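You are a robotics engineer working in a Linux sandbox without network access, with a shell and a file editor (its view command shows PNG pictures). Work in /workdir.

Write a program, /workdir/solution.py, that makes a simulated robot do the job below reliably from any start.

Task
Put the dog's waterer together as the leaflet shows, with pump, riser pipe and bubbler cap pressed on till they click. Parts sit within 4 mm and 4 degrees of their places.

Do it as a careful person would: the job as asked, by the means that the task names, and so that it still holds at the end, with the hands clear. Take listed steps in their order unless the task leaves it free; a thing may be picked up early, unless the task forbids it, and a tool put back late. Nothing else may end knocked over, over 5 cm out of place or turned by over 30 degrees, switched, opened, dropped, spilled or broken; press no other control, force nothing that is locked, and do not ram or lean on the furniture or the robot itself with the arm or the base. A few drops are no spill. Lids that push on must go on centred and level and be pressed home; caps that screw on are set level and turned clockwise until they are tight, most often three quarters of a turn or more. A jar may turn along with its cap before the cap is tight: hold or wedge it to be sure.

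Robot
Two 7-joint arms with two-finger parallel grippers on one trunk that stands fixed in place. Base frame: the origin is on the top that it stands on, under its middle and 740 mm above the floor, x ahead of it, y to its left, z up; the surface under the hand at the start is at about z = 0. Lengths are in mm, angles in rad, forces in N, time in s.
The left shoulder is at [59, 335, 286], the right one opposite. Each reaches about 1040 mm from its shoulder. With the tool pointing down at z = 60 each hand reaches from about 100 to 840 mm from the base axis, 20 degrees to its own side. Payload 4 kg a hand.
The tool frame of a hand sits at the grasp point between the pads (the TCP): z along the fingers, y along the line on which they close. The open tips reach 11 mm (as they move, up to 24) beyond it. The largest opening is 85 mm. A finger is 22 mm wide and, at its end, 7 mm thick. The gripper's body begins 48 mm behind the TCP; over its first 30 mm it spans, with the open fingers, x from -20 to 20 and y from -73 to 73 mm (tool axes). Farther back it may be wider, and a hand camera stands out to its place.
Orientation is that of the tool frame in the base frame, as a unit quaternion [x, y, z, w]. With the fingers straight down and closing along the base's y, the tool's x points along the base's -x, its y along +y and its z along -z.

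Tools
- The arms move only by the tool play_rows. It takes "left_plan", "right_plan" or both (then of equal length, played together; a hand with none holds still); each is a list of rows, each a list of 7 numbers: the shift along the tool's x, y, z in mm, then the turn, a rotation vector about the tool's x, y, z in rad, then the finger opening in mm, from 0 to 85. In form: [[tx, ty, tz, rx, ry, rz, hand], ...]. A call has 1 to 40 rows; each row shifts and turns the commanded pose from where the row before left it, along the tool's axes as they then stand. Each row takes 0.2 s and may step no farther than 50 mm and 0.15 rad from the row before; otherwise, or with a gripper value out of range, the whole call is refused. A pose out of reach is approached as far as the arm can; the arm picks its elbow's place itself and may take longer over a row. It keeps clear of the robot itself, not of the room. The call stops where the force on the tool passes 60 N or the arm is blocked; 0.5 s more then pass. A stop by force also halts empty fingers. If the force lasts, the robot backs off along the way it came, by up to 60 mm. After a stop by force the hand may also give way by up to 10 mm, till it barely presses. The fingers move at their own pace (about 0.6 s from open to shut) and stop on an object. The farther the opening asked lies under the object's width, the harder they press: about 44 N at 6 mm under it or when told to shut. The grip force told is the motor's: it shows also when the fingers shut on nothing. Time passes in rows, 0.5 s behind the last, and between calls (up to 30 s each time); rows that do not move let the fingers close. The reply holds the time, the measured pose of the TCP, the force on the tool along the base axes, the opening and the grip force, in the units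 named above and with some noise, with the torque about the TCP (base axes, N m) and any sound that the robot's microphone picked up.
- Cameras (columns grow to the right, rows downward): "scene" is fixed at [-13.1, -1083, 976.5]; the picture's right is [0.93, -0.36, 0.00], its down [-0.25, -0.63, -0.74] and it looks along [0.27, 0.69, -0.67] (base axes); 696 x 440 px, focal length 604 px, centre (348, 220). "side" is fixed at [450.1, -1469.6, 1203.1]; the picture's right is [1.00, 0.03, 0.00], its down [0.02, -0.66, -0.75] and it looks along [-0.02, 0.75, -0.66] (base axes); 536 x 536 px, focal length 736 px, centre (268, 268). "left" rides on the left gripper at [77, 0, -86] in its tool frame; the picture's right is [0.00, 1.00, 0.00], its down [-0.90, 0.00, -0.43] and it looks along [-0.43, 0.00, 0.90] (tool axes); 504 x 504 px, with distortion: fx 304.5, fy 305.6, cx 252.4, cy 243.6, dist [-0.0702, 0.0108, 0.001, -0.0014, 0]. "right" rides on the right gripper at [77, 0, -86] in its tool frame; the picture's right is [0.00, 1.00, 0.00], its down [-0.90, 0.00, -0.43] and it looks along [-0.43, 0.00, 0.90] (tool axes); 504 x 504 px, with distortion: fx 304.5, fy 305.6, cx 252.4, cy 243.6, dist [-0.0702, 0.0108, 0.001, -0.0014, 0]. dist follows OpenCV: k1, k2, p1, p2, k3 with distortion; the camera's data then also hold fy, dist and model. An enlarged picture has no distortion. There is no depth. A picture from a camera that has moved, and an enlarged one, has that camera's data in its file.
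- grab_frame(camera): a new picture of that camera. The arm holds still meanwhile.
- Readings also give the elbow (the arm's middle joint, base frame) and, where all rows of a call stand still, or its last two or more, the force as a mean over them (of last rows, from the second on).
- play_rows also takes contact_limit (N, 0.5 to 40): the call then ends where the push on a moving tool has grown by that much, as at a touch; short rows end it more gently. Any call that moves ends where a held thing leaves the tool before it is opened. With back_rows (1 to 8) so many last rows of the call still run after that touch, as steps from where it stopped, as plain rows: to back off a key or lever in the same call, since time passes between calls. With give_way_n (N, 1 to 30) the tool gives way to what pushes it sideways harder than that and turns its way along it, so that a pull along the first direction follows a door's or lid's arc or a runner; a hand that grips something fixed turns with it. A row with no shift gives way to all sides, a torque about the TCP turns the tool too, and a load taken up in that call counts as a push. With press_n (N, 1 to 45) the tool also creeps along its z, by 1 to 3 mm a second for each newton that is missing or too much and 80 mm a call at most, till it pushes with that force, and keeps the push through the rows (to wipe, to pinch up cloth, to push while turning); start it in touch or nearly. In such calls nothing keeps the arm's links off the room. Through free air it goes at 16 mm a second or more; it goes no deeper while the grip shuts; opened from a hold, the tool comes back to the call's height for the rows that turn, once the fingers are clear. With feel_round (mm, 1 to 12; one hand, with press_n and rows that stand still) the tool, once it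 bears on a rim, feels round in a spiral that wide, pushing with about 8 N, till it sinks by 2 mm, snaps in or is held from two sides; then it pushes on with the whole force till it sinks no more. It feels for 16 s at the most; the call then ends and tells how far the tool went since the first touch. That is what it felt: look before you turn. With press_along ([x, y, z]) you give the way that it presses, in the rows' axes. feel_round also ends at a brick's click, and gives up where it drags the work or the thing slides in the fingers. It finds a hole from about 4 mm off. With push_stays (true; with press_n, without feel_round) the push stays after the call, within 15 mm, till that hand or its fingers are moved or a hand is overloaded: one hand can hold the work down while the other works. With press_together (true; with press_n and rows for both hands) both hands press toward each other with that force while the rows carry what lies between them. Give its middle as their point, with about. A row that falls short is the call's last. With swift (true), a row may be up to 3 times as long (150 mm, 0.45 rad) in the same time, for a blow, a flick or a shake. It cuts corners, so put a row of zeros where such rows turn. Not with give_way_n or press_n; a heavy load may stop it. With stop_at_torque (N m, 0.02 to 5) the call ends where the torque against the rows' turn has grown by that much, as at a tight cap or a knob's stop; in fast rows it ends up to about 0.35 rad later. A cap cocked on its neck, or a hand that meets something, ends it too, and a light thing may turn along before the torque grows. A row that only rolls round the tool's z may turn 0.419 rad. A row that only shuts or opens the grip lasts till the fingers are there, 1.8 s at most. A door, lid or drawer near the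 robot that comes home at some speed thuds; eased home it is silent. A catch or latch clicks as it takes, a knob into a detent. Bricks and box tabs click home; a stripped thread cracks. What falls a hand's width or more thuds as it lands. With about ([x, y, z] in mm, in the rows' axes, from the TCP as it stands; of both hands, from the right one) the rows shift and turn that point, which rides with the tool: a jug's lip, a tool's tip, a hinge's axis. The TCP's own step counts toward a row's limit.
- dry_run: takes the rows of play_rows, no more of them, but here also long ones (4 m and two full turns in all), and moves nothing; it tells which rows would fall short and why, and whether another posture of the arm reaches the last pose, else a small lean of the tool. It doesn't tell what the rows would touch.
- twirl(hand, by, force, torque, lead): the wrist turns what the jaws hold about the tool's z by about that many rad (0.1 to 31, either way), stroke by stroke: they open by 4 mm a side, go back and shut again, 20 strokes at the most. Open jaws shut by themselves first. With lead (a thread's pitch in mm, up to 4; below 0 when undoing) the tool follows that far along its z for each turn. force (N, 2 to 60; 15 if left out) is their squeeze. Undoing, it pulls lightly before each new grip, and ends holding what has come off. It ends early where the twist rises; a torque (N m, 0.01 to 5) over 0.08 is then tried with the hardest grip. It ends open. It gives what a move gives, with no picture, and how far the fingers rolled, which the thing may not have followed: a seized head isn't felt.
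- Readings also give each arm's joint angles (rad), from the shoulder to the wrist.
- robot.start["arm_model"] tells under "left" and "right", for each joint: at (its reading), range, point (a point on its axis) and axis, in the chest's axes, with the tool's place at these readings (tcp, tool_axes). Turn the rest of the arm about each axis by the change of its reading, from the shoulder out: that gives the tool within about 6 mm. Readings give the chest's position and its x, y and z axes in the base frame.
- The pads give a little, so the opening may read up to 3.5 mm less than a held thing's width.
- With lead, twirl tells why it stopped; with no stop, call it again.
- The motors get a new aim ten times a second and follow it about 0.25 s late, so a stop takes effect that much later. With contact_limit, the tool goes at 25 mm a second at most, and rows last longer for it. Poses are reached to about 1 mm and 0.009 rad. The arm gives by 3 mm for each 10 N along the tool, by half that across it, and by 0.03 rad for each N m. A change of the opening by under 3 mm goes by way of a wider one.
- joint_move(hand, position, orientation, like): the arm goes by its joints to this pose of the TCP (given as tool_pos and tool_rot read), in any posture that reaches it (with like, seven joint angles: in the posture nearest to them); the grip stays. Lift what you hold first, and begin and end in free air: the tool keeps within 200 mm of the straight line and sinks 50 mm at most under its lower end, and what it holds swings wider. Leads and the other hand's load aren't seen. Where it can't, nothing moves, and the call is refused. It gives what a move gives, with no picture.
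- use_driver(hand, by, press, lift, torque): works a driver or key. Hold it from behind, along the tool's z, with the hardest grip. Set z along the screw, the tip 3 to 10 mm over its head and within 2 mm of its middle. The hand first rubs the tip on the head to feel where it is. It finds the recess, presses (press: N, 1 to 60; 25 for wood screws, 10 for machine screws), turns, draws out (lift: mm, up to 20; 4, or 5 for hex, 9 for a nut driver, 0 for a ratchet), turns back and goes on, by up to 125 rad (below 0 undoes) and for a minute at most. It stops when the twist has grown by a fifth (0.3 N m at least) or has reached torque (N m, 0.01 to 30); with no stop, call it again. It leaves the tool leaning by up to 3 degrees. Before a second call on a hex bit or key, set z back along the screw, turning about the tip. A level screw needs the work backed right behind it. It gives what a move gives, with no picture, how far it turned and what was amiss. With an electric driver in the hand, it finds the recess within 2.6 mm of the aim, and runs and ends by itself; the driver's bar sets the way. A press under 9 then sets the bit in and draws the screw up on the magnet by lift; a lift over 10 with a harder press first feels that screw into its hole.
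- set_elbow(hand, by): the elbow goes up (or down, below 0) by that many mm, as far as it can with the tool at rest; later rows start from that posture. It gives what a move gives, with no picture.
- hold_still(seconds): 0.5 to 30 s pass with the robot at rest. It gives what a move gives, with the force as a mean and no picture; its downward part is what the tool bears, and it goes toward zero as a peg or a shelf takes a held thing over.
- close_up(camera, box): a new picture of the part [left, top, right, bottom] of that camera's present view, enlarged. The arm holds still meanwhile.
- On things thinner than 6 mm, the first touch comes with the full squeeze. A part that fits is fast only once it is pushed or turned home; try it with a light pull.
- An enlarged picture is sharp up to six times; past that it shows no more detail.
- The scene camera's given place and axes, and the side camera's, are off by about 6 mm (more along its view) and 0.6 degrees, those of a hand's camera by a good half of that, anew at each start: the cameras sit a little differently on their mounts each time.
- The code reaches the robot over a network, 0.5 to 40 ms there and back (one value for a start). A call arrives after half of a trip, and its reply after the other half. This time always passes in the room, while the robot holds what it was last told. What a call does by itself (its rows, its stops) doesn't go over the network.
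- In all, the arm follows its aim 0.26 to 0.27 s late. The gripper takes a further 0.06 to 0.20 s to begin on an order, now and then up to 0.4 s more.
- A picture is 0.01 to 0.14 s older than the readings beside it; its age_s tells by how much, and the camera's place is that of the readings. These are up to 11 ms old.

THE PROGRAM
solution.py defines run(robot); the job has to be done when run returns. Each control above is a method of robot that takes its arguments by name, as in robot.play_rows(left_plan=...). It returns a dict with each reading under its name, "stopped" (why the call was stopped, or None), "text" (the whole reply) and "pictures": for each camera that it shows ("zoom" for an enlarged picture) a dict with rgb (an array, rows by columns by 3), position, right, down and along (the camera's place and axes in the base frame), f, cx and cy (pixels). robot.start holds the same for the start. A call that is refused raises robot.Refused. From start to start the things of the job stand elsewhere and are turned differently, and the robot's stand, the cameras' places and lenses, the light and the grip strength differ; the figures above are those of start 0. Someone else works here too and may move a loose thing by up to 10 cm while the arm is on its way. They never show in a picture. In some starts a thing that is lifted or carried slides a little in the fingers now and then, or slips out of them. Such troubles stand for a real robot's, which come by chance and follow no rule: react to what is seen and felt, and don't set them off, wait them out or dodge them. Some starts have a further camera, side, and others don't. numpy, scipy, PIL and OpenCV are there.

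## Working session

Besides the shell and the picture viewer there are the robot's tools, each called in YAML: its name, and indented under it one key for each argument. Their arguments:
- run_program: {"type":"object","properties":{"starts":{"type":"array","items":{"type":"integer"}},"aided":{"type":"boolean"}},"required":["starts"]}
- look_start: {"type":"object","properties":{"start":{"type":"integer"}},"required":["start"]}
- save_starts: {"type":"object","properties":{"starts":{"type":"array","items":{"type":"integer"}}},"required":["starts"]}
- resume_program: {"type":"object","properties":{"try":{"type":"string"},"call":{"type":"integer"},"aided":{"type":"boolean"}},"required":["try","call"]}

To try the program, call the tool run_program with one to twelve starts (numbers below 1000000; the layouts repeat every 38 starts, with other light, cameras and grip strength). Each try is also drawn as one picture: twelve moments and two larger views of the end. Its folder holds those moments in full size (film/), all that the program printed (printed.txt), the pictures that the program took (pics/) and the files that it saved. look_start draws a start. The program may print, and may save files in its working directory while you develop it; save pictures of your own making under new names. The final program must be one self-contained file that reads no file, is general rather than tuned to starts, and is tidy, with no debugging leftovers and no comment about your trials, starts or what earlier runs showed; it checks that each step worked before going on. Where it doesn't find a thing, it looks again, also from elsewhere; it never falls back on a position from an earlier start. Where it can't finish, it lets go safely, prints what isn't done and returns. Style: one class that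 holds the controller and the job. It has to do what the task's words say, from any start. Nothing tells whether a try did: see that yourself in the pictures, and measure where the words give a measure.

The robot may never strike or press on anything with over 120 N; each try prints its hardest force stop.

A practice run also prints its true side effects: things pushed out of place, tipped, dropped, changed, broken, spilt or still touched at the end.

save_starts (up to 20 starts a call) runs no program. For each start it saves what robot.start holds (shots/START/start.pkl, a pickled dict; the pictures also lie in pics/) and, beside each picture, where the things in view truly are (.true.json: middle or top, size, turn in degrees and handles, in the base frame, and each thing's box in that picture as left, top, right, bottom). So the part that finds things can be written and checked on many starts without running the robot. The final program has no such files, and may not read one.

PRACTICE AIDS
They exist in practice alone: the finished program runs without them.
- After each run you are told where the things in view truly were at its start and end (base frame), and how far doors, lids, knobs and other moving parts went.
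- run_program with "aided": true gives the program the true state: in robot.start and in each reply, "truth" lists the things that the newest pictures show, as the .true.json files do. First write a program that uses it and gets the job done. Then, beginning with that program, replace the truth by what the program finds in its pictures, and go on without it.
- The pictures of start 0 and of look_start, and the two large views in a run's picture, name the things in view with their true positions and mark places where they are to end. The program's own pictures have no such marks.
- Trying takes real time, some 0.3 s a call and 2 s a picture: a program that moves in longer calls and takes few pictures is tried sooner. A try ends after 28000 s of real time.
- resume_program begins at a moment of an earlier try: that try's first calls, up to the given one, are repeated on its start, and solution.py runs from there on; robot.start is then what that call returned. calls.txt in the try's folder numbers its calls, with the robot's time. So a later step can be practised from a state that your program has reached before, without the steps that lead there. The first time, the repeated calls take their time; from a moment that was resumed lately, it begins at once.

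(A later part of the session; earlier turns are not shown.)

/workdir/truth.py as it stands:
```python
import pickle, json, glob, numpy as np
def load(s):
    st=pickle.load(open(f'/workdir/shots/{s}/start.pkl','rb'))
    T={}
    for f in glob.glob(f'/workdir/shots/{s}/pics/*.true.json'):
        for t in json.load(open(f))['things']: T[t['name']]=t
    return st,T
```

```bash
cd /workdir && cat src/40_find.py src/50_handle.py
```

```text
    # ------------------------------------------------------------------ finding things

    def colour_map(self, view):
        """A picture laid out on the table's plane: how well each cell shows each colour, and which cells count."""
        rows, columns = np.mgrid[:MAP_SIZE[0], :MAP_SIZE[1]]
        cells = np.dstack([MAP_CORNER[0] + CELL * columns, MAP_CORNER[1] + CELL * rows, 0 * rows])
        pixels = self.project(view, cells).astype(np.float32)
        seen = np.kron(self.in_sight(view, cells[1::2, 1::2], 4.0), np.ones((2, 2), bool))
        red, green, blue = np.moveaxis(np.log(6 + cv2.remap(
            view["rgb"].astype(np.float32), pixels[..., 0], pixels[..., 1], cv2.INTER_LINEAR)), 2, 0)
        warm, yellow = red - green, green - blue
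        wood = seen & (np.abs(warm - 0.17) < 0.16) & (np.abs(yellow - 0.33) < 0.16)
        wood &= (np.abs(cells[..., 0] - 350) < 300) & (np.abs(cells[..., 1] + 90) < 520)
        warm, yellow, light = (tone - (np.median(tone[wood]) if wood.sum() > 300 else usual)
                               for tone, usual in ((warm, 0.16), (yellow, 0.31), (green, 4.95)))

        def ramp(value, none, full):
            return ((value - none) / (full - none)).clip(0, 1)

        cold = -0.47 * warm - 0.88 * yellow
        grey = ramp(cold, 0.1, 0.18) * ramp(warm, -0.38, -0.28)
        teal = ramp(warm, -0.33, -0.45) * ramp(np.abs(yellow + 0.27), 0.14, 0.08)
        dark = grey * ramp(light, -0.25, -0.5)
        eye = self.camera(view)[0]
        for hand in SIDE:
            column = self.circle(52, 0, HEADINGS) + self.shoulder(hand) * [1, 1, 0]
            seen &= ~self.shade(eye, [np.r_[column, column + 330 * UP]])
        sheet = dict(view=view, eye=eye, seen=seen, wood=ramp(np.hypot(warm, yellow), 0.2, 0.11), grey=grey, dark=dark,
                     pale=grey * ramp(light, -0.6, -0.25), carbon=np.maximum(dark, teal),
                     blue=ramp(warm, -0.25, -0.35) * ramp(yellow, -0.29, -0.37),
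                     yellow=ramp(yellow, 0.2, 0.4) * ramp(warm, -0.35, -0.2),
                     green=ramp(warm, -0.3, -0.45) * ramp(yellow, -0.17, -0.05))
        sheet["filled"] = np.max([sheet[PARTS[name]["colour"]] for name in self.done] + [sheet["blue"]], axis=0)
        return sheet

    @staticmethod
    def cell_of(eye, points):
        """Where on the map (column, row) points appear from the eye."""
        stretch = eye[2] / np.maximum(eye[2] - points[..., 2:], 0.08 * eye[2])
        return (eye[:2] + (points[..., :2] - eye[:2]) * stretch - MAP_CORNER) / CELL

    def shade(self, eye, bodies):
        """The cells that convex bodies, each given by its corners, hide from the eye."""
        mask = np.zeros(MAP_SIZE, np.uint8)
        for corners in bodies:
            cv2.fillConvexPoly(mask, cv2.convexHull(np.round(8 * self.cell_of(eye, corners)).astype(np.int32)), 1, shift=3)
        return mask > 0

    def silhouette(self, eye, name, pose):
        angles, frame = np.linspace(0, 2 * np.pi, 21), self.frame_of(pose[1])
        rings = [pose[0] + self.circle(max(radius - CELL / 2, 0), height, angles) @ frame.T
                 for radius, height in PARTS[name]["profile"]]
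        pairs = list(zip(rings, rings[1:] + rings[:1]))
        if name == "ring":
            return self.shade(eye, [np.r_[a[k:k + 2], b[k:k + 2]] for a, b in pairs for k in range(20)])
        return self.shade(eye, [np.r_[a, b] for a, b in pairs])

    def find_leaflet(self, maps):
        """Finds the leaflet by its front edge and takes it off the maps; tells whether it was there."""
        width, depth, height = LEAFLET
        across = np.r_[np.linspace(-1, 1, 13) * (width / 2 - 8), [-width / 2 + 8, width / 2 - 8] * 2]
        paper = np.c_[np.full(17, 7.0), across, np.full(17, 7 * height / depth)]
        table = np.r_[np.c_[np.full(13, -9.0), across[:13], np.zeros(13)],
                      [(-2, side * (width / 2 + out), 0) for side in (-1, 1) for out in (8, 12, 22)]]
        signs = np.r_[-np.ones(len(paper)), np.ones(len(table))]
        best = np.array([510.0, 0.0, 0.0])
        for spans, counts in (((180, 380, 0.45), (31, 65, 19)), ((16, 24, 0.06), (13, 17, 9))):
            grid = best + np.array(list(itertools.product(*map(np.linspace, np.negative(spans), spans, counts))))
            back, side, up = np.r_[paper, table].T
            cos, sin = np.cos(grid[:, 2:]), np.sin(grid[:, 2:])
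            points = np.dstack([grid[:, :1] + cos * back - sin * side, grid[:, 1:2] + sin * back + cos * side, up + 0 * cos])
            total = count = 0
            for sheet in maps:
                spots = self.cell_of(sheet["eye"], points).round().astype(int).clip(0, np.array(MAP_SIZE[::-1]) - 1)
                cells = spots[..., 1], spots[..., 0]
                total = total + (2 * cv2.blur(sheet["wood"], (5, 5))[cells] - 1) * signs * sheet["seen"][cells]
                count = count + sheet["seen"][cells]
            votes = total / np.maximum(count, 1)
            score = np.minimum(votes[:, signs < 0].mean(axis=1), votes[:, signs > 0].mean(axis=1)) + votes.mean(axis=1)
            best = grid[score.argmax()]
        if score.max() > 0.9:
            self.leaflet = best
        return score.max() > 0.9

    def without_leaflet(self, sheet):
        width, depth, height = LEAFLET
        corners = np.array([(back, side * (width / 2 + 4), up) for side in (-1, 1)
                            for back, up in ((-4, 0), (depth, 0), (depth, height))])
        corners = corners @ self.turn(UP * self.leaflet[2]).T + [*self.leaflet[:2], 0]
        return dict(sheet, seen=sheet["seen"] & ~self.shade(sheet["eye"], [corners]))

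    def match(self, sheet, name, pose, reach):
        """Shifts a part's silhouette to where it best covers its colour; gives score, share in sight and pose."""
        inside = self.silhouette(sheet["eye"], name, pose)
        x, y, width, height = cv2.boundingRect(inside.astype(np.uint8))
        border, reach = 5, int(reach / CELL)
        margin = border + reach
        if not width or min(x, y) < margin or x + width + margin > MAP_SIZE[1] or y + height + margin > MAP_SIZE[0]:
            return 0.0, 0.0, pose
        inside = inside[y - border:y + height + border, x - border:x + width + border].astype(np.float32)
        round_it = cv2.dilate(inside, cv2.getStructuringElement(cv2.MORPH_ELLIPSE, (2 * border + 1,) * 2)) - inside
        window = np.s_[y - margin:y + height + margin, x - margin:x + width + margin]
        seen = sheet["seen"][window].astype(np.float32)
        colour = seen * sheet[PARTS[name]["colour"]][window].astype(np.float32)
        (hits, area), (spill, rim) = ([cv2.matchTemplate(layer, mask, cv2.TM_CCORR) / mask.sum() for layer in (colour, seen)]
                                      for mask in (inside, round_it))
        score = (hits / np.maximum(area, 0.55) - spill / np.maximum(rim, 0.3)) * (0.8 + 0.2 * area)
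        row, column = np.unravel_index(score.argmax(), score.shape)
        shrink = 1 - self.middle(name, pose)[2] / sheet["eye"][2]
        shift = CELL * shrink * np.array([column - reach, row - reach, 0])
        return float(score[row, column]), float(area[reach, reach]), (pose[0] + shift, pose[1])

    def spots_of(self, sheet, name):
        """Places on the table where a patch of a part's colour and size shows."""
        colour = (sheet[PARTS[name]["colour"]] * sheet["seen"]).astype(np.float32)
        size = PARTS[name]["radius"] / CELL
        near, far = (cv2.blur(cv2.blur(colour, (int(k * size),) * 2), (int(k * size),) * 2) for k in (1.1, 2.8))
        patch, spots = near - far, []
        for _ in range(5):
            _, strength, _, (column, row) = cv2.minMaxLoc(patch)
            if strength < 0.08:
                break
            cv2.circle(patch, (column, row), int(1.5 * size + 8), 0, -1)
            cell = MAP_CORNER + CELL * np.array([column, row])
            spots.append(cell + (sheet["eye"][:2] - cell) * PARTS[name]["height"] / 2 / sheet["eye"][2])
        return [np.r_[spot, 0] for spot in spots if -90 < spot[0] < 800 and -790 < spot[1] < 620]

    def find(self, name, maps, known, doubt=3.0):
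        """Looks for a part on the maps, clear of the known ones; gives its pose or None."""
        radius, guesses = PARTS[name]["radius"], []
        for sheet in maps:
            for spot in self.spots_of(sheet, name):
                pose = self.match(sheet, name, (spot, UP), 16 + 0.4 * radius)[2]
                score, _, pose = self.match(sheet, name, pose, 8)
                free = all(np.hypot(*(pose[0] - self.place[other][0])[:2]) > radius + PARTS[other]["radius"] - 8
                           for other in known)
                if score > 0.35 and free:
                    guesses.append((score, pose, sheet))
        results = []
        for score, pose, sheet in sorted(guesses, key=lambda guess: -guess[0])[:6]:
            scores, shares = np.array([self.match(other, name, pose, 5 * doubt)[:2] for other in maps]).T
            pose, share = self.fit(name, [sheet["view"]], pose, (4, 4, doubt, 0, 0, 0))
            slide = (sheet["eye"] - pose[0]) * pose[0][2] / (sheet["eye"][2] - pose[0][2])
            agreed = scores @ shares ** 2 / (shares @ shares + 1e-6)
            if share > 0.45:
                results.append((score + agreed + share, (pose[0] - slide, pose[1])))
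        rating, pose = max(results, key=lambda result: result[0], default=(0, None))
        return pose if rating > 1.55 else None

    # ------------------------------------------------------------------ handling

    @staticmethod
    def middle(name, pose):
        return pose[0] + pose[1] * PARTS[name]["height"] / 2

    def assembly(self):
        return [(name, self.place[name]) for name in ("basin", *self.done)]

    def held_pose(self):
        """Foot and axis of the held part in the base frame."""
        position, axes = self.pose(self.held["hand"])
        return position + axes @ self.held["pose"][0], axes @ self.held["pose"][1]

    def note_held(self, pose):
        position, axes = self.pose(self.held["hand"])
        self.held["pose"] = (pose[0] - position) @ axes, pose[1] @ axes

    def check_grip(self):
        if abs(self.state[self.held["hand"] + "_opening"] - self.held["width"]) > 4.5:
            raise RuntimeError("it is not between the fingers")

    def measure(self, name, hand, spread):
        """Measures a part from where the hand is; it has to be near its noted place."""
        pose = self.place[name]
        view = self.look(hand, self.middle(name, pose), 38 + spread)
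        pose, share = self.fit(name, [view], pose, (spread, spread, 0, 0, 0, 0))
        if share < FOUND:
            raise RuntimeError("it is not where it was seen")
        self.place[name] = pose

    def measure_held(self):
        """Measures how the part lies in the fingers; gives the whole picture taken for it."""
        name, hand = self.held["name"], self.held["hand"]
        self.check_grip()
        whole = self.look(hand)
        views = [self.look(hand, self.middle(name, self.held_pose()), 45), whole]
        position, axes = self.pose(hand)
        pads = position + 12 * axes[:, 2]
        for spread in ((2, 1, 3, 0.02, 0.08, 0), (7, 1.5, 12, 0.03, 0.3, 0)):
            pose, share = self.fit(name, views, self.held_pose(), spread, axes, pads, among=self.assembly())
            if share > FOUND:
                self.note_held(pose)
                return whole
        raise RuntimeError("it cannot be made out between the fingers")

    def grip_point(self, name, axes):
        part = PARTS[name]
        tips = self.place[name][0] + UP * (part["tips"] + 11 * abs(axes[2, 0]))
        return tips - self.tip_reach(part["width"]) * axes[:, 2]

    def pick(self, name):
        """Grips an upright part from above."""
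        part = PARTS[name]
        wide, over = min(85.0, part["width"] + 18), part["height"] - part["tips"]
        attitudes = [self.attitude(heading, lean) for heading in HEADINGS for lean in np.radians(np.arange(-36, 37, 4))]
        hands = ["left", "right"] if self.place[name][0][1] > 0 else ["right", "left"]
        choice = self.choose_pose(hands, attitudes, lambda axes: self.grip_point(name, axes), self.hand_balls(wide), [name])
        if choice is None:
            raise RuntimeError("no hand has room to grip it")
        hand, position, axes = choice
        self.park(OTHER[hand])
        self.swing(hand, position + UP * max(over + 50, 95), axes)
        self.set_fingers(hand, wide)
        self.measure(name, hand, 10)
        position = self.grip_point(name, axes)
        self.go(hand, position + UP * (over + 25), axes, step=20)
        self.go(hand, position, axes, step=5, contact_limit=5)
        self.measure(name, hand, 3)
        self.settle(hand, self.grip_point(name, axes), axes)
        self.held = dict(name=name, hand=hand, width=part["width"])
        self.note_held(self.place[name])
        self.set_fingers(hand, part["width"] - 10)
        self.check_grip()

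    def aim_held(self, foot):
        """A tool pose that stands the held part upright on foot, or None."""
        name, hand = self.held["name"], self.held["hand"]
        position, axes = self.pose(hand)
        upright = self.levelled()
        balls = self.hand_balls(min(85.0, self.held["width"] + 18))
        choice = self.choose_pose([hand], [self.turn(UP * heading) @ upright for heading in HEADINGS],
                                  lambda axes: foot - axes @ self.held["pose"][0], balls, [name, "basin", *self.done],
                                  self.roll_of(hand, position, axes))
        return choice and choice[1:]

    def levelled(self):
        """The nearest tool attitude at which the held part is upright."""
        axis = self.held_pose()[1]
        tilt = np.cross(axis, UP)
        tilt *= np.arctan2(np.linalg.norm(tilt), axis[2]) / (np.linalg.norm(tilt) + 1e-12)
        return self.turn(tilt) @ self.pose(self.held["hand"])[1]

    def carry(self, position, axes):
        """Lifts the held part and takes it to a tool pose, on an arc round the shoulder."""
        name, hand = self.held["name"], self.held["hand"]
        self.rise(hand, position[2])
        self.check_grip()
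        begin, begin_axes = self.pose(hand)
        pivot = self.shoulder(hand) * [1, 1, 0]
        polar = np.array([(self.bearing(hand, end), np.hypot(*(end - pivot)[:2]), end[2]) for end in (begin, position)])
        sweep = polar[1, 0] - polar[0, 0]
        spin = sweep + self.roll_of(hand, position, axes) - self.roll_of(hand, begin, begin_axes)
        rest = self.turn_of((self.turn(UP * spin) @ begin_axes).T @ axes)
        balls = np.r_[self.hand_balls(self.opening[hand]), self.part_balls(name)]
        ways = []
        for lift, bulge in itertools.product((0, 40, 90), (0, -60, 60, -130)):
            length = np.hypot(sweep * polar[:, 1].max(), np.ptp(polar[:, 1]) + 2 * abs(bulge)) + 2 * lift
            count = int(max(length / 24, (abs(spin) + np.linalg.norm(rest)) / 0.085)) + 3
            poses = []
            for share in np.arange(1, count + 1) / count:
                share -= 0.06 * np.sin(2 * np.pi * share)
                angle, radius, height = polar[0] + share * (polar[1] - polar[0]) + np.sin(np.pi * share) * np.r_[0, bulge, lift]
                poses.append((pivot + [radius * np.cos(angle), radius * np.sin(angle), height],
                              self.turn(UP * spin * share) @ begin_axes @ self.turn(rest * share)))
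            if all(self.within_reach(hand, *pose) for pose in poses):
                ways.append((min(self.pose_clearance(poses, balls, [name]), 12) - 0.01 * (lift + abs(bulge)), poses))
        gap, poses = max(ways, key=lambda way: way[0], default=(-1, None))
        if gap < 0:
            raise RuntimeError("there is no free way to carry it")
        stopped = self.play(hand, self.rows_through(hand, poses))
        self.check_grip()
        if stopped:
            raise RuntimeError(f"the {hand} hand was stopped: {stopped}")

    def carry_height(self, name):
        """The height of a carried part's foot: clear of the basin and of what stands in it."""
        return 16 + max(pose[0][2] + PARTS[other]["height"] for other, pose in self.assembly())

    def release(self):
        """Opens the fingers and draws the hand up."""
        name, hand = self.held["name"], self.held["hand"]
        self.place[name] = self.held_pose()
        self.set_fingers(hand, min(85.0, self.held["width"] + 18))
        self.held = None
        self.rise(hand, max(self.pose(hand)[0][2] + 90, 185))
        self.set_fingers(hand, 85.0)

    def set_down(self):
        """Stands the held part on a free spot of the table."""
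        name, hand = self.held["name"], self.held["hand"]
        here, radius = self.held_pose()[0], PARTS[name]["radius"]
        spots = []
        for x, y in itertools.product(range(170, 590, 30), range(-520, 380, 30)):
            spot = np.array([x, y, 0.0])
            if 250 < np.hypot(*(spot - self.shoulder(hand))[:2]) < 600 and y * SIDE[hand] > -60:
                room = self.clearance(np.array([spot + UP]), np.array([radius]), [name])
                if room > 15:
                    spots.append((0.1 * np.linalg.norm(spot - here) - min(room, 80), x, y))
        for _, x, y in sorted(spots)[:25]:
            aim = self.aim_held(np.array([x, y, 0.0]))
            if aim:
                break
        else:
            raise RuntimeError("there is no free spot to put it down")
        position, axes = aim
        self.carry(position + UP * self.carry_height(name), axes)
        self.measure_held()
        axes = self.levelled()
        position = np.array([x, y, 0.0]) - axes @ self.held["pose"][0]
        self.go(hand, position + 25 * UP, axes, step=18)
        self.glide(hand, position - 6 * UP, axes, step=2.5, contact_limit=3)
        self.check_grip()
        self.release()
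        self.place[name] = (self.place[name][0] * [1, 1, 0], UP)

    # ------------------------------------------------------------------ joining

    def mate_point(self, name):
        """Where the axis of a part's mate is at the height of its mouth."""
        foot, axis = self.place[PARTS[name]["mate"]]
        return (foot + axis * (PARTS[name]["entry"] - foot[2])) * [1, 1, 0]

    def check_basin(self, view):
        """Makes sure that the basin has stayed, and follows it if it has crept."""
        name = "dish" if "dish" in self.done else "basin"
        among = self.assembly() + [(self.held["name"], self.held_pose())]
        pose, share = self.fit(name, [view], self.place[name], (5, 5, 0, 0, 0, 0), among=among)
        if share < 0.5:
            self.basin_lost = True
            raise RuntimeError("the basin is not where it was")
        if np.linalg.norm(pose[0] - self.place[name][0]) > 2:
            self.shift_assembly(pose[0] - self.place[name][0])

    def shift_assembly(self, shift):
        for name, (foot, axis) in self.assembly():
            self.place[name] = (foot + shift, axis)

    def ease(self, hand, rest, limit, until):
        """Pushes down in small steps, giving way sideways, until until() holds or the push reaches limit."""
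        force = self.nudge(hand, np.zeros(3)) - rest
        for _ in range(22):
            if until() or force[2] > limit:
                break
            aside = np.clip(0.3 * force[:2], -1.2, 1.2) * (np.hypot(*force[:2]) > 0.7)
            force = self.nudge(hand, np.r_[aside, -1.3 * (np.hypot(*force[:2]) < 3)]) - rest
            self.check_grip()
        done = until()
        if force[2] > 8:
            self.nudge(hand, np.r_[0.2 * force[:2], (force[2] - 5) / 3])
        return done

    def lower(self, name, hand):
        """Brings the held part from above its mate down to its seat; tells whether it got there."""
        part, axes = PARTS[name], self.levelled()
        base = self.mate_point(name) - axes @ self.held["pose"][0]

        def above_seat():
            return self.held_pose()[0][2] - part["seat"]

        self.go(hand, base + UP * self.held_pose()[0][2], axes, step=10)
        mouth = base + UP * (part["entry"] + 6)
        self.go(hand, mouth, axes, step=5, contact_limit=4)
        self.settle(hand, mouth, axes)
        rest = self.nudge(hand, np.zeros(3))
        goal = 3.5 if part["clicks"] else -4.0
        snaps = self.sounds.count("snap")
        for _ in range(4):
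            stopped = self.glide(hand, self.pose(hand)[0] - UP * (above_seat() - goal), step=3, contact_limit=3)
            self.check_grip()
            stuck = above_seat()
            if not stopped or stuck < max(goal + 1, 1.8):
                break
            if not self.ease(hand, rest, 7, lambda: above_seat() < max(stuck - 2.5, 1.8)):
                return False
        if part["clicks"]:
            return self.ease(hand, rest, 26, lambda: self.sounds.count("snap") > snaps)
        return abs(above_seat()) < 2.2

    def join(self, name):
        """Takes the held part to the basin and seats it."""
        hand, part = self.held["hand"], PARTS[name]
        position, axes = self.aim_held(self.mate_point(name) + UP * part["seat"])
        heading = self.heading_of(axes)
        aside = -30 * np.r_[np.cos(heading), np.sin(heading), 0] * (part["radius"] > 50)
        waiting = position + aside + UP * (self.carry_height(name) - part["seat"])
        self.carry(waiting, axes)
        for _ in range(3):
            self.check_basin(self.measure_held())
            if self.lower(name, hand):
                break
            self.rise(hand, waiting[2])
            self.go(hand, waiting, axes, step=15)
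        else:
            raise RuntimeError("it does not go home")
        self.release()
        view = self.look(hand, self.middle(name, self.place[name]), max(45, part["radius"] + 10))
        seated = (self.place[name][0] * [1, 1, 0] + UP * part["seat"], UP)
        pose, share = self.fit(name, [view], seated, (2, 2, 1, 0.01, 0.01, 0), among=self.assembly())
        if share < FOUND:
            raise RuntimeError("it has not stayed on its seat")
        self.place[name] = pose
```

```bash
cd /workdir && cat src/60_job.py devlog.py dev_d.py lg.sh off.py
```

```text
    # ------------------------------------------------------------------ the job

    def look_out(self, lookout):
        """A picture of the table from one of the lookouts."""
        hand, x, y, heading = lookout
        if abs(self.pose(OTHER[hand])[0][1] - y) < 380:
            self.park(OTHER[hand])
        self.swing(hand, np.array([x, y, 320.0]), self.attitude(np.radians(heading)))
        return self.look(hand)

    def search(self, names, views, lookouts, doubt=3.0):
        """Finds things in the given pictures, and in pictures from further lookouts while any is missing."""
        missing, lookouts = list(names), list(lookouts)
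        maps = [self.colour_map(view) for view in views]
        while True:
            if self.leaflet is not None or self.find_leaflet(maps):
                free = [self.without_leaflet(sheet) for sheet in maps]
                for name in list(missing):
                    pose = self.find(name, free, [other for other in self.place if other not in (*missing, *self.done)], doubt)
                    if pose:
                        missing.remove(name)
                        if name == "basin" and self.done:
                            self.shift_assembly(pose[0] - self.place[name][0])
                        self.place[name] = pose
            if not missing:
                return
            if not lookouts:
                raise RuntimeError(f"cannot find the {', '.join(missing)}")
            views.append(self.look_out(lookouts.pop(0)))
            maps.append(self.colour_map(views[-1]))

    def calibrate(self, hand):
        """Looks at the basin from four poses to learn how the hand's camera sits."""
        self.park(OTHER[hand])
        for _ in range(3):
            foot, views = self.place["basin"][0], []
            for roll, height, aside in ((-1.55, 180, 0), (1.6, 180, 0), (1.6, 280, 70), (1.6, 280, -70)):
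                axes = self.attitude(self.bearing(hand, foot) + SIDE[hand] * roll)
                (self.go if aside else self.swing)(hand, foot + height * UP + aside * axes[:, 1], axes)
                views.append(self.look(hand, foot + 40 * UP, 120))
            if self.solve_mount(hand, views) > 0.55:
                return
            self.mount[hand] = np.zeros(6)
            self.search(["basin"], [self.look(hand)], LOOKOUTS, doubt=10.0)
        raise RuntimeError(f"the {hand} camera cannot measure the basin")

    def survey(self):
        """Finds the leaflet and all parts, and calibrates both cameras."""
        for hand in SIDE:
            position, _ = self.pose(hand)
            self.go(hand, np.array([min(position[0], 410), position[1], 285]))
        views = [self.look_out(lookout) for lookout in LOOKOUTS[:3]]
        self.search(["basin"], views, LOOKOUTS[3:], doubt=10.0)
        self.calibrate("left")
        by_left = self.place["basin"][0]
        self.calibrate("right")
        if np.linalg.norm(by_left - self.place["basin"][0]) < 4:
            self.offset["left"] = by_left - self.place["basin"][0]
        self.search(["tray", "dish", "filter", "ring", "cap", "pump", "pipe"], views, LOOKOUTS[len(views):])

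    def find_again(self, name):
        """Looks for a part that is not where it was, and for whatever else has moved."""
        last = self.place[name][0]
        hand = min(SIDE, key=lambda hand: np.linalg.norm(self.pose(hand)[0] - last))
        view = self.look(hand)
        sheet, names = self.without_leaflet(self.colour_map(view)), []
        for other in ("basin", *ORDER[len(self.done):]):
            score, share, _ = self.match(sheet, other, self.place[other], 4)
            if other == name or (share > 0.7 and score < 0.3) or (other == "basin" and self.basin_lost):
                names.append(other)
        self.search(names, [view], sorted(LOOKOUTS, key=lambda lookout: np.hypot(*(last[:2] - lookout[1:3]))))
        if "basin" in names:
            self.measure_assembly()

    def measure_assembly(self):
        """Measures the basin anew from above."""
        name, foot = "dish" if "dish" in self.done else "basin", self.place["basin"][0]
        self.park("left")
        self.swing("right", foot + 200 * UP, self.attitude(self.bearing("right", foot) - 1.6))
        view = self.look("right", foot + 60 * UP, 115)
        pose, share = self.fit(name, [view], self.place[name], (9, 9, 0, 0, 0, 0), among=self.assembly())
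        if share > 0.5:
            self.shift_assembly(pose[0] - self.place[name][0])
            self.basin_lost = False

    def install(self, name):
        for _ in range(7):
            try:
                self.pick(name)
                if -self.pose(self.held["hand"])[1][2, 2] < np.cos(0.3):
                    self.set_down()
                    continue
                self.join(name)
                self.done.append(name)
                return
            except RuntimeError as trouble:
                print(f"{name}: {trouble}")
                self.free_hands()
                self.find_again(name)
        raise RuntimeError(f"the {name} would not go in")

    def free_hands(self):
        """Puts down what is still held, and lifts both hands."""
        if self.held:
            try:
                self.check_grip()
                self.set_down()
            except RuntimeError:
                self.release()
        for hand in SIDE:
            self.rise(hand, 185)
            if self.opening[hand] < 85:
                self.set_fingers(hand, 85.0)

    def work(self):
        try:
            self.survey()
            for name in ORDER:
                self.install(name)
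        except RuntimeError as trouble:
            print(f"Stopped: {trouble}.")
        for hand in SIDE:
            self.park(hand)
        print("done", len(self.done), self.sounds)


def run(robot):
    Assembler(robot).work()

import time, pickle
NAMES={'waterer basin':'basin','waterer pump':'pump','riser pipe':'pipe','foam ring':'ring','filter tray':'tray','carbon filter':'filter','drinking dish':'dish','bubbler cap':'cap'}
np.set_printoptions(precision=2,suppress=True,linewidth=200)
class Log:
    def __init__(s,robot): s.r=robot; s.start=robot.start; s.Refused=robot.Refused; s.n=0; s.f=open('log.txt','w'); s.full=open('full.txt','w'); s.truth={}
    def say(s,*x): print(*x,file=s.f,flush=True)
    def __getattr__(s,k):
        def call(**kw):
            s.n+=1
            try: r=getattr(s.r,k)(**kw)
            except s.Refused as e: s.say(s.n,k,'REFUSED',e); raise
            h=kw.get('hand') or kw.get('camera') or ('left' if 'left_plan' in kw else 'right')
            print(s.n,k,r['text'],file=s.full,flush=True)
            for t in r.get('truth') or []: s.truth[NAMES.get(t['name'],'leaflet')]=t
            o={a:b for a,b in kw.items() if a not in('hand','camera','position','orientation','like','left_plan','right_plan','box')}
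            rows=np.array(kw.get(h+'_plan',[[0]*7]))
            if h+'_tool_pos' in r and k!='grab_frame':
                extra=[(a,str(b)[:130].replace('the force on the tool changed by as much as was asked','TOUCH')[:40 if 'changed by' in str(b) else 130]) for a,b in r.items() if not a.startswith(('left','right','chest','stopped in')) and a not in('text','pictures','time_s','truth') and b]
                if len(rows)>1 or k!='play_rows' or rows[:,:6].any() or extra: s.say(s.n,k[:5],h[0],len(rows),o or '','t',r['time_s'],r[h+'_tool_pos'],'F',r.get(h+'_mean force') or r[h+'_wrist_force'],'op',r[h+'_opening'],r[h+'_grip_force'],'ez',round(r[h+'_elbow'][2]),extra or '')
            return r
        return call
def instrument(a,log,keep=True):
    fit=a.fit; log.fits=[]
    def f(name,views,pose,spread,*k,**kw):
        p,q=fit(name,views,pose,spread,*k,**kw)
        if not getattr(a,'quiet',0):
            t=log.truth.get(name); tr=''
            if t: tr='true %s tilt %s'%(t['centre'],t['tilt'])
            log.say('    fit#%d'%len(log.fits),name,views[0]['hand'],'mid',p[0]+p[1]*PARTS[name]['height']/2,'moved',p[0]-pose[0],'tilt',round(np.degrees(np.arccos(min(1,p[1][2]))),1),'q',round(q,2),tr)
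            log.fits.append(dict(name=name,views=[dict({k:v for k,v in w.items() if isinstance(k,str) and k!='rgb'},png=cv2.imencode('.png',w['rgb'])[1] if keep else None) for w in views],pose=pose,spread=spread,k=k,kw=kw,result=p,mount={h:m.copy() for h,m in a.mount.items()}))
        return p,q
    a.fit=f
    sm=a.solve_mount
    def g(*k):
        a.quiet=1; q=sm(*k); a.quiet=0; log.say('    mount',k[0],a.mount[k[0]]*[1,1,1,1e3,1e3,1e3],'q',round(q,2),a.place['basin'][0]); return q
    a.solve_mount=g
def from_truth(a,start):
    for t in start['truth']:
        if t['name'] in NAMES: a.place[NAMES[t['name']]]=(np.array([*t['centre'][:2],0.]),UP)
        else:
            th=np.radians(t['yaw']+90); a.leaflet=np.array([t['centre'][0]-96.5*np.cos(th),t['centre'][1]-96.5*np.sin(th),th])

import builtins
def run(robot):
    log=Log(robot); a=Assembler(log); instrument(a,log); shots=[]
    def say(*x,**k):
        if 'file' in k: return builtins.print(*x,**k)
        log.say('PRINT',*x); builtins.print(' '.join(map(str,x))[:90])
    globals()['print']=say
    cm=a.colour_map
    def colour_map(v):
        if 'tag' not in v:
            v['tag']=(['L1','R2','R1']+['more']*99)[len(shots)]
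            shots.append(dict({k:w for k,w in v.items() if k!='rgb' and isinstance(k,str)},png=cv2.imencode('.png',v['rgb'])[1],truth=dict(log.truth),mount={h:m.copy() for h,m in a.mount.items()},done=list(a.done),place=dict(a.place),leaflet=a.leaflet)); log.say('    shot',len(shots)-1)
        return cm(v)
    a.colour_map=colour_map
    fd=a.find
    def find(n,*k):
        a.quiet=1; p=fd(n,*k); a.quiet=0; t=log.truth.get(n,{}); log.say('    find',n,p and (a.middle(n,p),p[1]),'true',t.get('centre'),t.get('tilt')); return p
    a.find=find
    fa=a.find_again
    def find_again(n):
        if 'truth' in robot.start:
            log.grab_frame(camera='scene'); t=log.truth[n]; say('  true',n,t['centre'],t['tilt'])
        fa(n)
    a.find_again=find_again
    ins=a.install
    def install(n): log.say('=====',n); ins(n)
    a.install=install
    try: a.work()
    finally: pickle.dump(log.fits,open('fits.pkl','wb')); pickle.dump(shots,open('shots.pkl','wb'))
#!/bin/bash
# lg.sh run from to
sed -n "${2:-1},${3:-9999}p" runs/$1/log.txt | sed -E "s/ ez [0-9]+//; s/ t [0-9.]+//; s/play_ //; s/\{'contact_limit': ([0-9]+)\}/cl\1/; s/, /,/g; s/ +/ /g; s/stopped in row/row/; s/\('stopped',//" | cut -c1-${4:-170}
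import glob, pickle, numpy as np, cv2, time
from truth import load
np.set_printoptions(precision=2,suppress=True,linewidth=220)
exec(''.join(open(f).read() for f in sorted(glob.glob('/workdir/src/*.py'))))
NAMES={'waterer basin':'basin','waterer pump':'pump','riser pipe':'pipe','foam ring':'ring','filter tray':'tray','carbon filter':'filter','drinking dish':'dish','bubbler cap':'cap'}
class Fake:
    def __init__(s,st): s.start=st
def setup(s,run=None):
    st,T=load(s%38); a=Assembler(Fake(st)); tr={NAMES[n]:np.array([*t['centre'][:2],0.]) for n,t in T.items() if n in NAMES}
    t=T['dog waterer leaflet']; th=np.radians(t['yaw']+90); tr['leaflet']=np.array([t['centre'][0]-96.5*np.cos(th),t['centre'][1]-96.5*np.sin(th),th])
    V={}
    if run:
        for n,p in pickle.load(open(f'/workdir/runs/{run}_start{s}/data.pkl','rb')).items():
            v=a.view_of(p); v.update(hand=p['hand'],tool=p['pose'],opening=p['opening']); V[n]=v
    return a,tr,V
def overlay(a,name,pose,view,among=(),im=None,col=(0,0,255)):
    im=view['rgb'][:,:,::-1].copy() if im is None else im
    for u in a.project(view,a.outline(name,pose,view,among)[0]): cv2.circle(im,(int(round(u[0]*16)),int(round(u[1]*16))),16,col,-1,cv2.LINE_AA,4)
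    return im
def sheet(ims,cols=3,size=504,out='/workdir/v/a.png'):
    ims=[cv2.resize(i,(size,size),interpolation=cv2.INTER_AREA) for i in ims]
    while len(ims)%cols: ims.append(ims[0]*0)
    cv2.imwrite(out,np.vstack([np.hstack(ims[i:i+cols]) for i in range(0,len(ims),cols)]))
def fits(run):
    F=pickle.load(open(glob.glob(f'/workdir/runs/{run}/fits.pkl')[0],'rb'))
    for f in F:
        for v in f['views']:
            if v.get('png') is not None: v['rgb']=cv2.imdecode(v['png'],1)
    return F
def blank():
    return Assembler(Fake(load(0)[0]))
def show(run,items,cols=3,size=504,mark=True):
    F=fits(run); a=blank(); ims=[]
    for it in items:
        i,k=it if isinstance(it,tuple) else (it,0); f=F[i]; a.mount=f['mount']; v=f['views'][k]
        im=overlay(a,f['name'],f['result'],v,f['kw'].get('among',())) if mark else v['rgb'][:,:,::-1].copy()
        cv2.putText(im,f"{i} {f['name']}",(5,25),0,.8,(0,255,255),2); ims.append(im)
    sheet(ims,cols,size)
def shots(run):
    S=pickle.load(open(f'/workdir/runs/{run}/shots.pkl','rb'))
    for v in S: v['rgb']=cv2.imdecode(v['png'],1)
    return S
def surveys():
    out=[]
    for s in (0,9,18,30):
        a,tr,V=setup(s,'009'); out.append((f'009_{s}',a,tr,[V[k] for k in ('L1','R2','R1')]))
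    for f in sorted(glob.glob('/workdir/runs/*/shots.pkl')):
        run=f.split('/')[-2]; s=int(run.split('start')[1]); S=[v for v in shots(run) if v['tag'] in ('L1','R2','R1')][:3]
        if len(S)==3: a,tr,_=setup(s); out.append((run,a,tr,S))
    return out
```

```bash
cd /workdir && cat src/*.py devlog.py dev_d.py > solution.py && python3 -c "import solution"
```

```text
(no output)
```

run_program:
  starts: [1,2,3,4,5,6,7,8]
  aided: true

```text
start 1: the program ran to its end; ended at 424 s after 274 calls; force stops 0; side effects: none; picture: runs/018_start1/film.png
truly, at the start (base frame, mm): waterer basin middle [257.0, -70.0, 40.0], turned -95.0 degrees; foam ring middle [539.0, -463.0, 12.0], turned -12.0 degrees; filter tray middle [192.0, 154.0, 10.0], turned -7.0 degrees; carbon filter middle [473.0, 390.0, 9.0], turned 135.0 degrees; drinking dish middle [253.0, -341.0, 12.0], turned 61.0 degrees; waterer pump middle [494.0, -254.0, 21.0], turned -29.0 degrees; riser pipe middle [422.0, -413.0, 38.0], turned 152.0 degrees; bubbler cap middle [527.0, -336.0, 13.0], turned -126.0 degrees; dog waterer leaflet middle [578.0, 42.0, 133.0], turned -90.0 degrees
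truly, at the end (base frame, mm): waterer basin middle [257.0, -70.0, 40.0], turned -95.0 degrees; foam ring middle [258.0, -70.0, 25.0], turned 44.0 degrees; filter tray middle [258.0, -70.0, 68.0], turned -27.0 degrees; carbon filter middle [257.0, -71.0, 70.0], turned 58.0 degrees; drinking dish middle [258.0, -69.0, 86.0], turned 120.0 degrees; waterer pump middle [257.0, -70.0, 29.0], turned 12.0 degrees; riser pipe middle [257.0, -70.0, 76.0], turned -138.0 degrees; bubbler cap middle [257.0, -70.0, 115.0], turned -76.0 degrees; dog waterer leaflet middle [578.0, 42.0, 133.0], turned -90.0 degrees
ring: it is not where it was seen
  true ring [604.0, -395.0, 12.0] 0
done 7 ['snap', 'snap', 'snap']

start 2: the program ran to its end; ended at 467 s after 269 calls; force stops 0; side effects: none; picture: runs/018_start2/film.png
truly, at the start (base frame, mm): waterer basin middle [407.0, -63.0, 40.0], turned 4.0 degrees; foam ring middle [614.0, -310.0, 12.0], turned 118.0 degrees; filter tray middle [251.0, 223.0, 10.0], turned -96.0 degrees; carbon filter middle [526.0, 435.0, 9.0], turned 108.0 degrees; drinking dish middle [334.0, -298.0, 12.0], turned -1.0 degrees; waterer pump middle [172.0, -407.0, 21.0], turned -135.0 degrees; riser pipe middle [233.0, -72.0, 38.0], turned -143.0 degrees; bubbler cap middle [412.0, -455.0, 13.0], turned 96.0 degrees; dog waterer leaflet middle [654.0, 27.0, 133.0], turned -84.0 degrees
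truly, at the end (base frame, mm): waterer basin middle [407.0, -63.0, 40.0], turned 4.0 degrees; foam ring middle [406.0, -64.0, 25.0], turned 158.0 degrees; filter tray middle [407.0, -63.0, 68.0], turned -106.0 degrees; carbon filter middle [407.0, -63.0, 70.0], turned 49.0 degrees; drinking dish middle [408.0, -63.0, 86.0], turned 28.0 degrees; waterer pump middle [407.0, -63.0, 29.0], turned -55.0 degrees; riser pipe middle [407.0, -63.0, 76.0], turned -163.0 degrees; bubbler cap middle [407.0, -63.0, 115.0], turned 156.0 degrees
done 7 ['snap', 'snap', 'snap']

start 3: the program ran to its end; ended at 482 s after 320 calls; force stops 0; side effects: none; picture: runs/018_start3/film.png
truly, at the start (base frame, mm): waterer basin middle [337.0, -21.0, 40.0], turned -90.0 degrees; foam ring middle [430.0, -469.0, 12.0], turned 18.0 degrees; filter tray middle [260.0, 194.0, 10.0], turned -99.0 degrees; carbon filter middle [529.0, 415.0, 9.0], turned 157.0 degrees; drinking dish middle [280.0, -268.0, 12.0], turned -132.0 degrees; waterer pump middle [573.0, -301.0, 21.0], turned -119.0 degrees; riser pipe middle [485.0, -239.0, 38.0], turned -111.0 degrees; bubbler cap middle [193.0, -457.0, 13.0], turned -65.0 degrees; dog waterer leaflet middle [608.0, 34.0, 133.0], turned -78.0 degrees
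truly, at the end (base frame, mm): waterer basin middle [337.0, -21.0, 40.0], turned -90.0 degrees; foam ring middle [336.0, -21.0, 25.0], turned 101.0 degrees; filter tray middle [338.0, -21.0, 68.0], turned -120.0 degrees; carbon filter middle [338.0, -21.0, 70.0], turned 94.0 degrees; drinking dish middle [338.0, -20.0, 86.0], turned -104.0 degrees; waterer pump middle [337.0, -21.0, 29.0], turned -80.0 degrees; riser pipe middle [337.0, -21.0, 76.0], turned -71.0 degrees; bubbler cap middle [267.0, -495.0, 13.0], turned 177.0 degrees; dog waterer leaflet middle [608.0, 34.0, 133.0], turned -78.0 degrees
filter: the left hand was stopped: stopped in row 9 (left hand): the held thing left the t
  true filter [528.0, 414.0, 9.0] 0
dish: the right hand was stopped: stopped in row 9 (right hand): the held thing left the t
  true dish [279.0, -270.0, 12.0] 0
cap: it is not between the fingers
  true cap [267.0, -495.0, 13.0] 180
cap: it is not where it was seen
  true cap [267.0, -495.0, 13.0] 180
cap: it is not where it was seen
  true cap [267.0, -495.0, 13.0] 180
cap: it is not where it was seen
  true cap [267.0, -495.0, 13.0] 180
cap: it is not where it was seen
  true cap [267.0, -495.0, 13.0] 180
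cap: it is not where it was seen
  true cap [267.0, -495.0, 13.0] 180
cap: it is not where it was seen
  true cap [267.0, -495.0, 13.0] 180
Stopped: the cap would not go in.
done 6 ['snap', 'snap', 'thud']

start 4: the program ran to its end; ended at 425 s after 258 calls; force stops 0; side effects: none; picture: runs/018_start4/film.png
truly, at the start (base frame, mm): waterer basin middle [369.0, -28.0, 40.0], turned -5.0 degrees; foam ring middle [699.0, -317.0, 12.0], turned -6.0 degrees; filter tray middle [329.0, 180.0, 10.0], turned -90.0 degrees; carbon filter middle [301.0, 433.0, 9.0], turned 6.0 degrees; drinking dish middle [257.0, -271.0, 12.0], turned -70.0 degrees; waterer pump middle [531.0, -531.0, 21.0], turned 155.0 degrees; riser pipe middle [495.0, -241.0, 38.0], turned 46.0 degrees; bubbler cap middle [454.0, -468.0, 13.0], turned -134.0 degrees; dog waterer leaflet middle [621.0, 58.0, 133.0], turned -90.0 degrees
truly, at the end (base frame, mm): waterer basin middle [369.0, -28.0, 40.0], turned -5.0 degrees; foam ring middle [370.0, -28.0, 25.0], turned 34.0 degrees; filter tray middle [369.0, -29.0, 68.0], turned -110.0 degrees; carbon filter middle [369.0, -29.0, 70.0], turned -83.0 degrees; drinking dish middle [370.0, -28.0, 86.0], turned -36.0 degrees; waterer pump middle [369.0, -28.0, 29.0], turned -135.0 degrees; riser pipe middle [369.0, -28.0, 76.0], turned 76.0 degrees; bubbler cap middle [369.0, -28.0, 115.0], turned -74.0 degrees; dog waterer leaflet middle [621.0, 58.0, 133.0], turned -90.0 degrees
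filter: it is not where it was seen
  true filter [229.0, 476.0, 9.0] 0
done 7 ['snap', 'snap', 'snap']

start 5: the program ran to its end; ended at 406 s after 257 calls; force stops 0; side effects: none; picture: runs/018_start5/film.png
truly, at the start (base frame, mm): waterer basin middle [381.0, -123.0, 40.0], turned 88.0 degrees; foam ring middle [348.0, -638.0, 12.0], turned 43.0 degrees; filter tray middle [221.0, 159.0, 10.0], turned 58.0 degrees; carbon filter middle [493.0, 312.0, 9.0], turned 172.0 degrees; drinking dish middle [303.0, -378.0, 12.0], turned -83.0 degrees; waterer pump middle [499.0, -500.0, 21.0], turned 128.0 degrees; riser pipe middle [422.0, 61.0, 38.0], turned 76.0 degrees; bubbler cap middle [452.0, -267.0, 13.0], turned -5.0 degrees; dog waterer leaflet middle [644.0, -40.0, 133.0], turned -82.0 degrees
truly, at the end (base frame, mm): waterer basin middle [381.0, -123.0, 40.0], turned 88.0 degrees; foam ring middle [380.0, -123.0, 25.0], turned 145.0 degrees; filter tray middle [381.0, -124.0, 68.0], turned 46.0 degrees; carbon filter middle [381.0, -124.0, 70.0], turned 117.0 degrees; drinking dish middle [382.0, -122.0, 86.0], turned -44.0 degrees; waterer pump middle [381.0, -123.0, 29.0], turned 178.0 degrees; riser pipe middle [381.0, -123.0, 76.0], turned 56.0 degrees; bubbler cap middle [381.0, -123.0, 115.0], turned 16.0 degrees
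filter: it is not between the fingers
  true filter [492.0, 312.0, 9.0] 0
done 7 ['snap', 'snap', 'snap']

start 6: the program ran to its end; ended at 432 s after 265 calls; force stops 0; side effects: none; picture: runs/018_start6/film.png
truly, at the start (base frame, mm): waterer basin middle [368.0, 31.0, 40.0], turned -96.0 degrees; foam ring middle [549.0, -369.0, 12.0], turned 11.0 degrees; filter tray middle [331.0, 249.0, 10.0], turned -95.0 degrees; carbon filter middle [490.0, 486.0, 9.0], turned 115.0 degrees; drinking dish middle [261.0, -207.0, 12.0], turned -92.0 degrees; waterer pump middle [264.0, -380.0, 21.0], turned 26.0 degrees; riser pipe middle [509.0, 192.0, 38.0], turned 2.0 degrees; bubbler cap middle [375.0, -404.0, 13.0], turned 28.0 degrees; dog waterer leaflet middle [662.0, 109.0, 133.0], turned -89.0 degrees
truly, at the end (base frame, mm): waterer basin middle [368.0, 31.0, 40.0], turned -96.0 degrees; foam ring middle [367.0, 32.0, 25.0], turned 61.0 degrees; filter tray middle [368.0, 30.0, 68.0], turned -124.0 degrees; carbon filter middle [368.0, 30.0, 70.0], turned 55.0 degrees; drinking dish middle [369.0, 32.0, 86.0], turned -51.0 degrees; waterer pump middle [368.0, 31.0, 29.0], turned 95.0 degrees; riser pipe middle [368.0, 31.0, 76.0], turned -28.0 degrees; bubbler cap middle [368.0, 31.0, 115.0], turned 87.0 degrees; dog waterer leaflet middle [662.0, 109.0, 133.0], turned -89.0 degrees
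dish: it is not where it was seen
  true dish [277.0, -268.0, 12.0] 0
done 7 ['snap', 'snap', 'snap']

start 7: the program ran to its end; ended at 413 s after 260 calls; force stops 0; side effects: none; picture: runs/018_start7/film.png
truly, at the start (base frame, mm): waterer basin middle [350.0, -130.0, 40.0], turned -90.0 degrees; foam ring middle [414.0, -311.0, 12.0], turned 82.0 degrees; filter tray middle [319.0, 94.0, 10.0], turned 0.0 degrees; carbon filter middle [495.0, 315.0, 9.0], turned 134.0 degrees; drinking dish middle [239.0, -379.0, 12.0], turned 102.0 degrees; waterer pump middle [165.0, -550.0, 21.0], turned -138.0 degrees; riser pipe middle [475.0, -404.0, 38.0], turned 128.0 degrees; bubbler cap middle [465.0, -549.0, 13.0], turned 154.0 degrees; dog waterer leaflet middle [584.0, -109.0, 133.0], turned -84.0 degrees
truly, at the end (base frame, mm): waterer basin middle [350.0, -130.0, 40.0], turned -90.0 degrees; foam ring middle [350.0, -129.0, 25.0], turned 111.0 degrees; filter tray middle [351.0, -131.0, 68.0], turned -19.0 degrees; carbon filter middle [352.0, -130.0, 70.0], turned 73.0 degrees; drinking dish middle [351.0, -129.0, 86.0], turned 152.0 degrees; waterer pump middle [350.0, -130.0, 29.0], turned -38.0 degrees; riser pipe middle [350.0, -130.0, 76.0], turned 168.0 degrees; bubbler cap middle [350.0, -130.0, 115.0], turned -145.0 degrees; dog waterer leaflet middle [584.0, -109.0, 133.0], turned -84.0 degrees
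done 7 ['snap', 'snap', 'snap']

start 8: the program ran to its end; ended at 530 s after 192 calls; force stops 0; side effects: none; picture: runs/018_start8/film.png
truly, at the start (base frame, mm): waterer basin middle [225.0, -21.0, 40.0], turned -98.0 degrees; foam ring middle [520.0, -506.0, 12.0], turned -134.0 degrees; filter tray middle [314.0, 210.0, 10.0], turned -99.0 degrees; carbon filter middle [343.0, 450.0, 9.0], turned 79.0 degrees; drinking dish middle [293.0, -281.0, 12.0], turned -96.0 degrees; waterer pump middle [267.0, -472.0, 21.0], turned -3.0 degrees; riser pipe middle [407.0, 77.0, 38.0], turned -42.0 degrees; bubbler cap middle [476.0, -354.0, 13.0], turned -169.0 degrees; dog waterer leaflet middle [617.0, 2.0, 133.0], turned -98.0 degrees
truly, at the end (base frame, mm): waterer basin middle [225.0, -21.0, 40.0], turned -98.0 degrees; foam ring middle [520.0, -506.0, 12.0], turned -134.0 degrees; filter tray middle [314.0, 210.0, 10.0], turned -99.0 degrees; carbon filter middle [343.0, 450.0, 9.0], turned 79.0 degrees; drinking dish middle [293.0, -281.0, 12.0], turned -96.0 degrees; waterer pump middle [354.0, -397.0, 21.0], turned 31.0 degrees; riser pipe middle [407.0, 77.0, 38.0], turned -42.0 degrees; bubbler cap middle [476.0, -354.0, 13.0], turned -169.0 degrees
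pump: it is not between the fingers
  true pump [354.0, -397.0, 21.0] 90
pump: it is not where it was seen
  true pump [354.0, -397.0, 21.0] 90
pump: it is not where it was seen
  true pump [354.0, -397.0, 21.0] 90
pump: it is not where it was seen
  true pump [354.0, -397.0, 21.0] 90
pump: it is not where it was seen
  true pump [354.0, -397.0, 21.0] 90
pump: it is not where it was seen
  true pump [354.0, -397.0, 21.0] 90
pump: it is not where it was seen
  true pump [354.0, -397.0, 21.0] 90
Stopped: cannot find the pump.
done 0 []
```

```bash
cd /workdir && grep -n "=====\|PRINT" runs/018_start3/log.txt | cut -c1-200; n=$(grep -n "===== filter" runs/018_start3/log.txt | cut -d: -f1); ./lg.sh 018_start3 $n $((n+22)) 230
```

```text
29:===== pump
57:===== ring
80:===== pipe
108:===== tray
133:===== filter
147:PRINT filter: the left hand was stopped: stopped in row 9 (left hand): the held thing left the tool; the commanded pose is now the measured one
151:PRINT   true filter [528.0, 414.0, 9.0] 0
177:===== dish
188:PRINT dish: the right hand was stopped: stopped in row 9 (right hand): the held thing left the tool; the commanded pose is now the measured one
192:PRINT   true dish [279.0, -270.0, 12.0] 0
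214:===== cap
224:PRINT cap: it is not between the fingers
228:PRINT   true cap [267.0, -495.0, 13.0] 180
234:PRINT cap: it is not where it was seen
237:PRINT   true cap [267.0, -495.0, 13.0] 180
243:PRINT cap: it is not where it was seen
246:PRINT   true cap [267.0, -495.0, 13.0] 180
252:PRINT cap: it is not where it was seen
255:PRINT   true cap [267.0, -495.0, 13.0] 180
261:PRINT cap: it is not where it was seen
264:PRINT   true cap [267.0, -495.0, 13.0] 180
270:PRINT cap: it is not where it was seen
273:PRINT   true cap [267.0, -495.0, 13.0] 180
279:PRINT cap: it is not where it was seen
282:PRINT   true cap [267.0, -495.0, 13.0] 180
285:PRINT Stopped: the cap would not go in.
287:PRINT done 6 ['snap', 'snap', 'thud']
===== filter
158 joint l 1 [359.6,222.4,294.7] F [-0.2,0.2,-0.6] op 84.9 0.0 
159 joint l 1 [530.5,416.8,126.9] F [-0.1,-0.2,0.1] op 84.9 0.1 
160 l 2 [530.5,416.8,126.8] F [-0.19,0.23,0.04] op 58.5 0.0 
 fit#20 filter left mid [529.06 415.08 9. ] moved [-1.49 -1.16 0. ] tilt 0.0 q 0.99 true [529.0,415.0,9.0] tilt 0
163 l 4 [530.1,416.7,65.4] F [-0.2,-0.2,1.1] op 58.5 0.0 
164 l 7 cl5 [530.0,415.3,32.1] F [0.0,0.4,0.6] op 58.5 0.1 
 fit#21 filter left mid [528.94 414.82 9. ] moved [-0.12 -0.26 0. ] tilt 0.0 q 0.98 true [529.0,415.0,9.0] tilt 0
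167 l 1 [530.0,415.3,32.1] F [-0.1,-0.2,0.2] op 58.5 0.0 
168 l 1 [529.2,416.5,32.2] F [0.3,0.8,0.7] op 58.5 0.0 
169 l 1 [528.8,415.2,32.0] F [0.1,-0.6,-0.4] op 58.5 0.1 
170 l 1 [528.8,416.5,32.1] F [-0.6,0.8,-0.2] op 58.5 0.0 
171 l 2 [529.5,416.5,32.2] F [-0.02,-0.06,0.17] op 38.9 35.3 
172 l 9 [530.0,416.9,144.0] F [0.4,0.6,1.0] op 29.8 0.0 ['row 9 (left hand): the held thing left the tool; the commanded pose is now the measured one')]
PRINT filter: the left hand was stopped: row 9 (left hand): the held thing left the tool; the commanded pose is now the measured one
173 l 2 [528.7,416.6,141.9] F [-0.03,0.19,-0.11] op 58.0 0.0 
174 l 7 [528.6,416.6,232.7] F [0.7,-0.1,1.4] op 58.0 0.0 
175 l 2 [528.5,416.8,231.7] F [-0.1,0.15,0.1] op 85.3 0.1 
PRINT true filter [528.0,414.0,9.0] 0
 shot 3
 find filter (array([528.69,414.04, 9. ]),array([0.,0.,1.])) true [528.0,414.0,9.0] 0
179 joint l 1 [529.3,415.2,127.0] F [-0.1,-0.6,0.2] op 85.3 0.1 
180 l 2 [529.1,415.2,126.7] F [0.0,-0.06,0.03] op 57.7 0.0 
```

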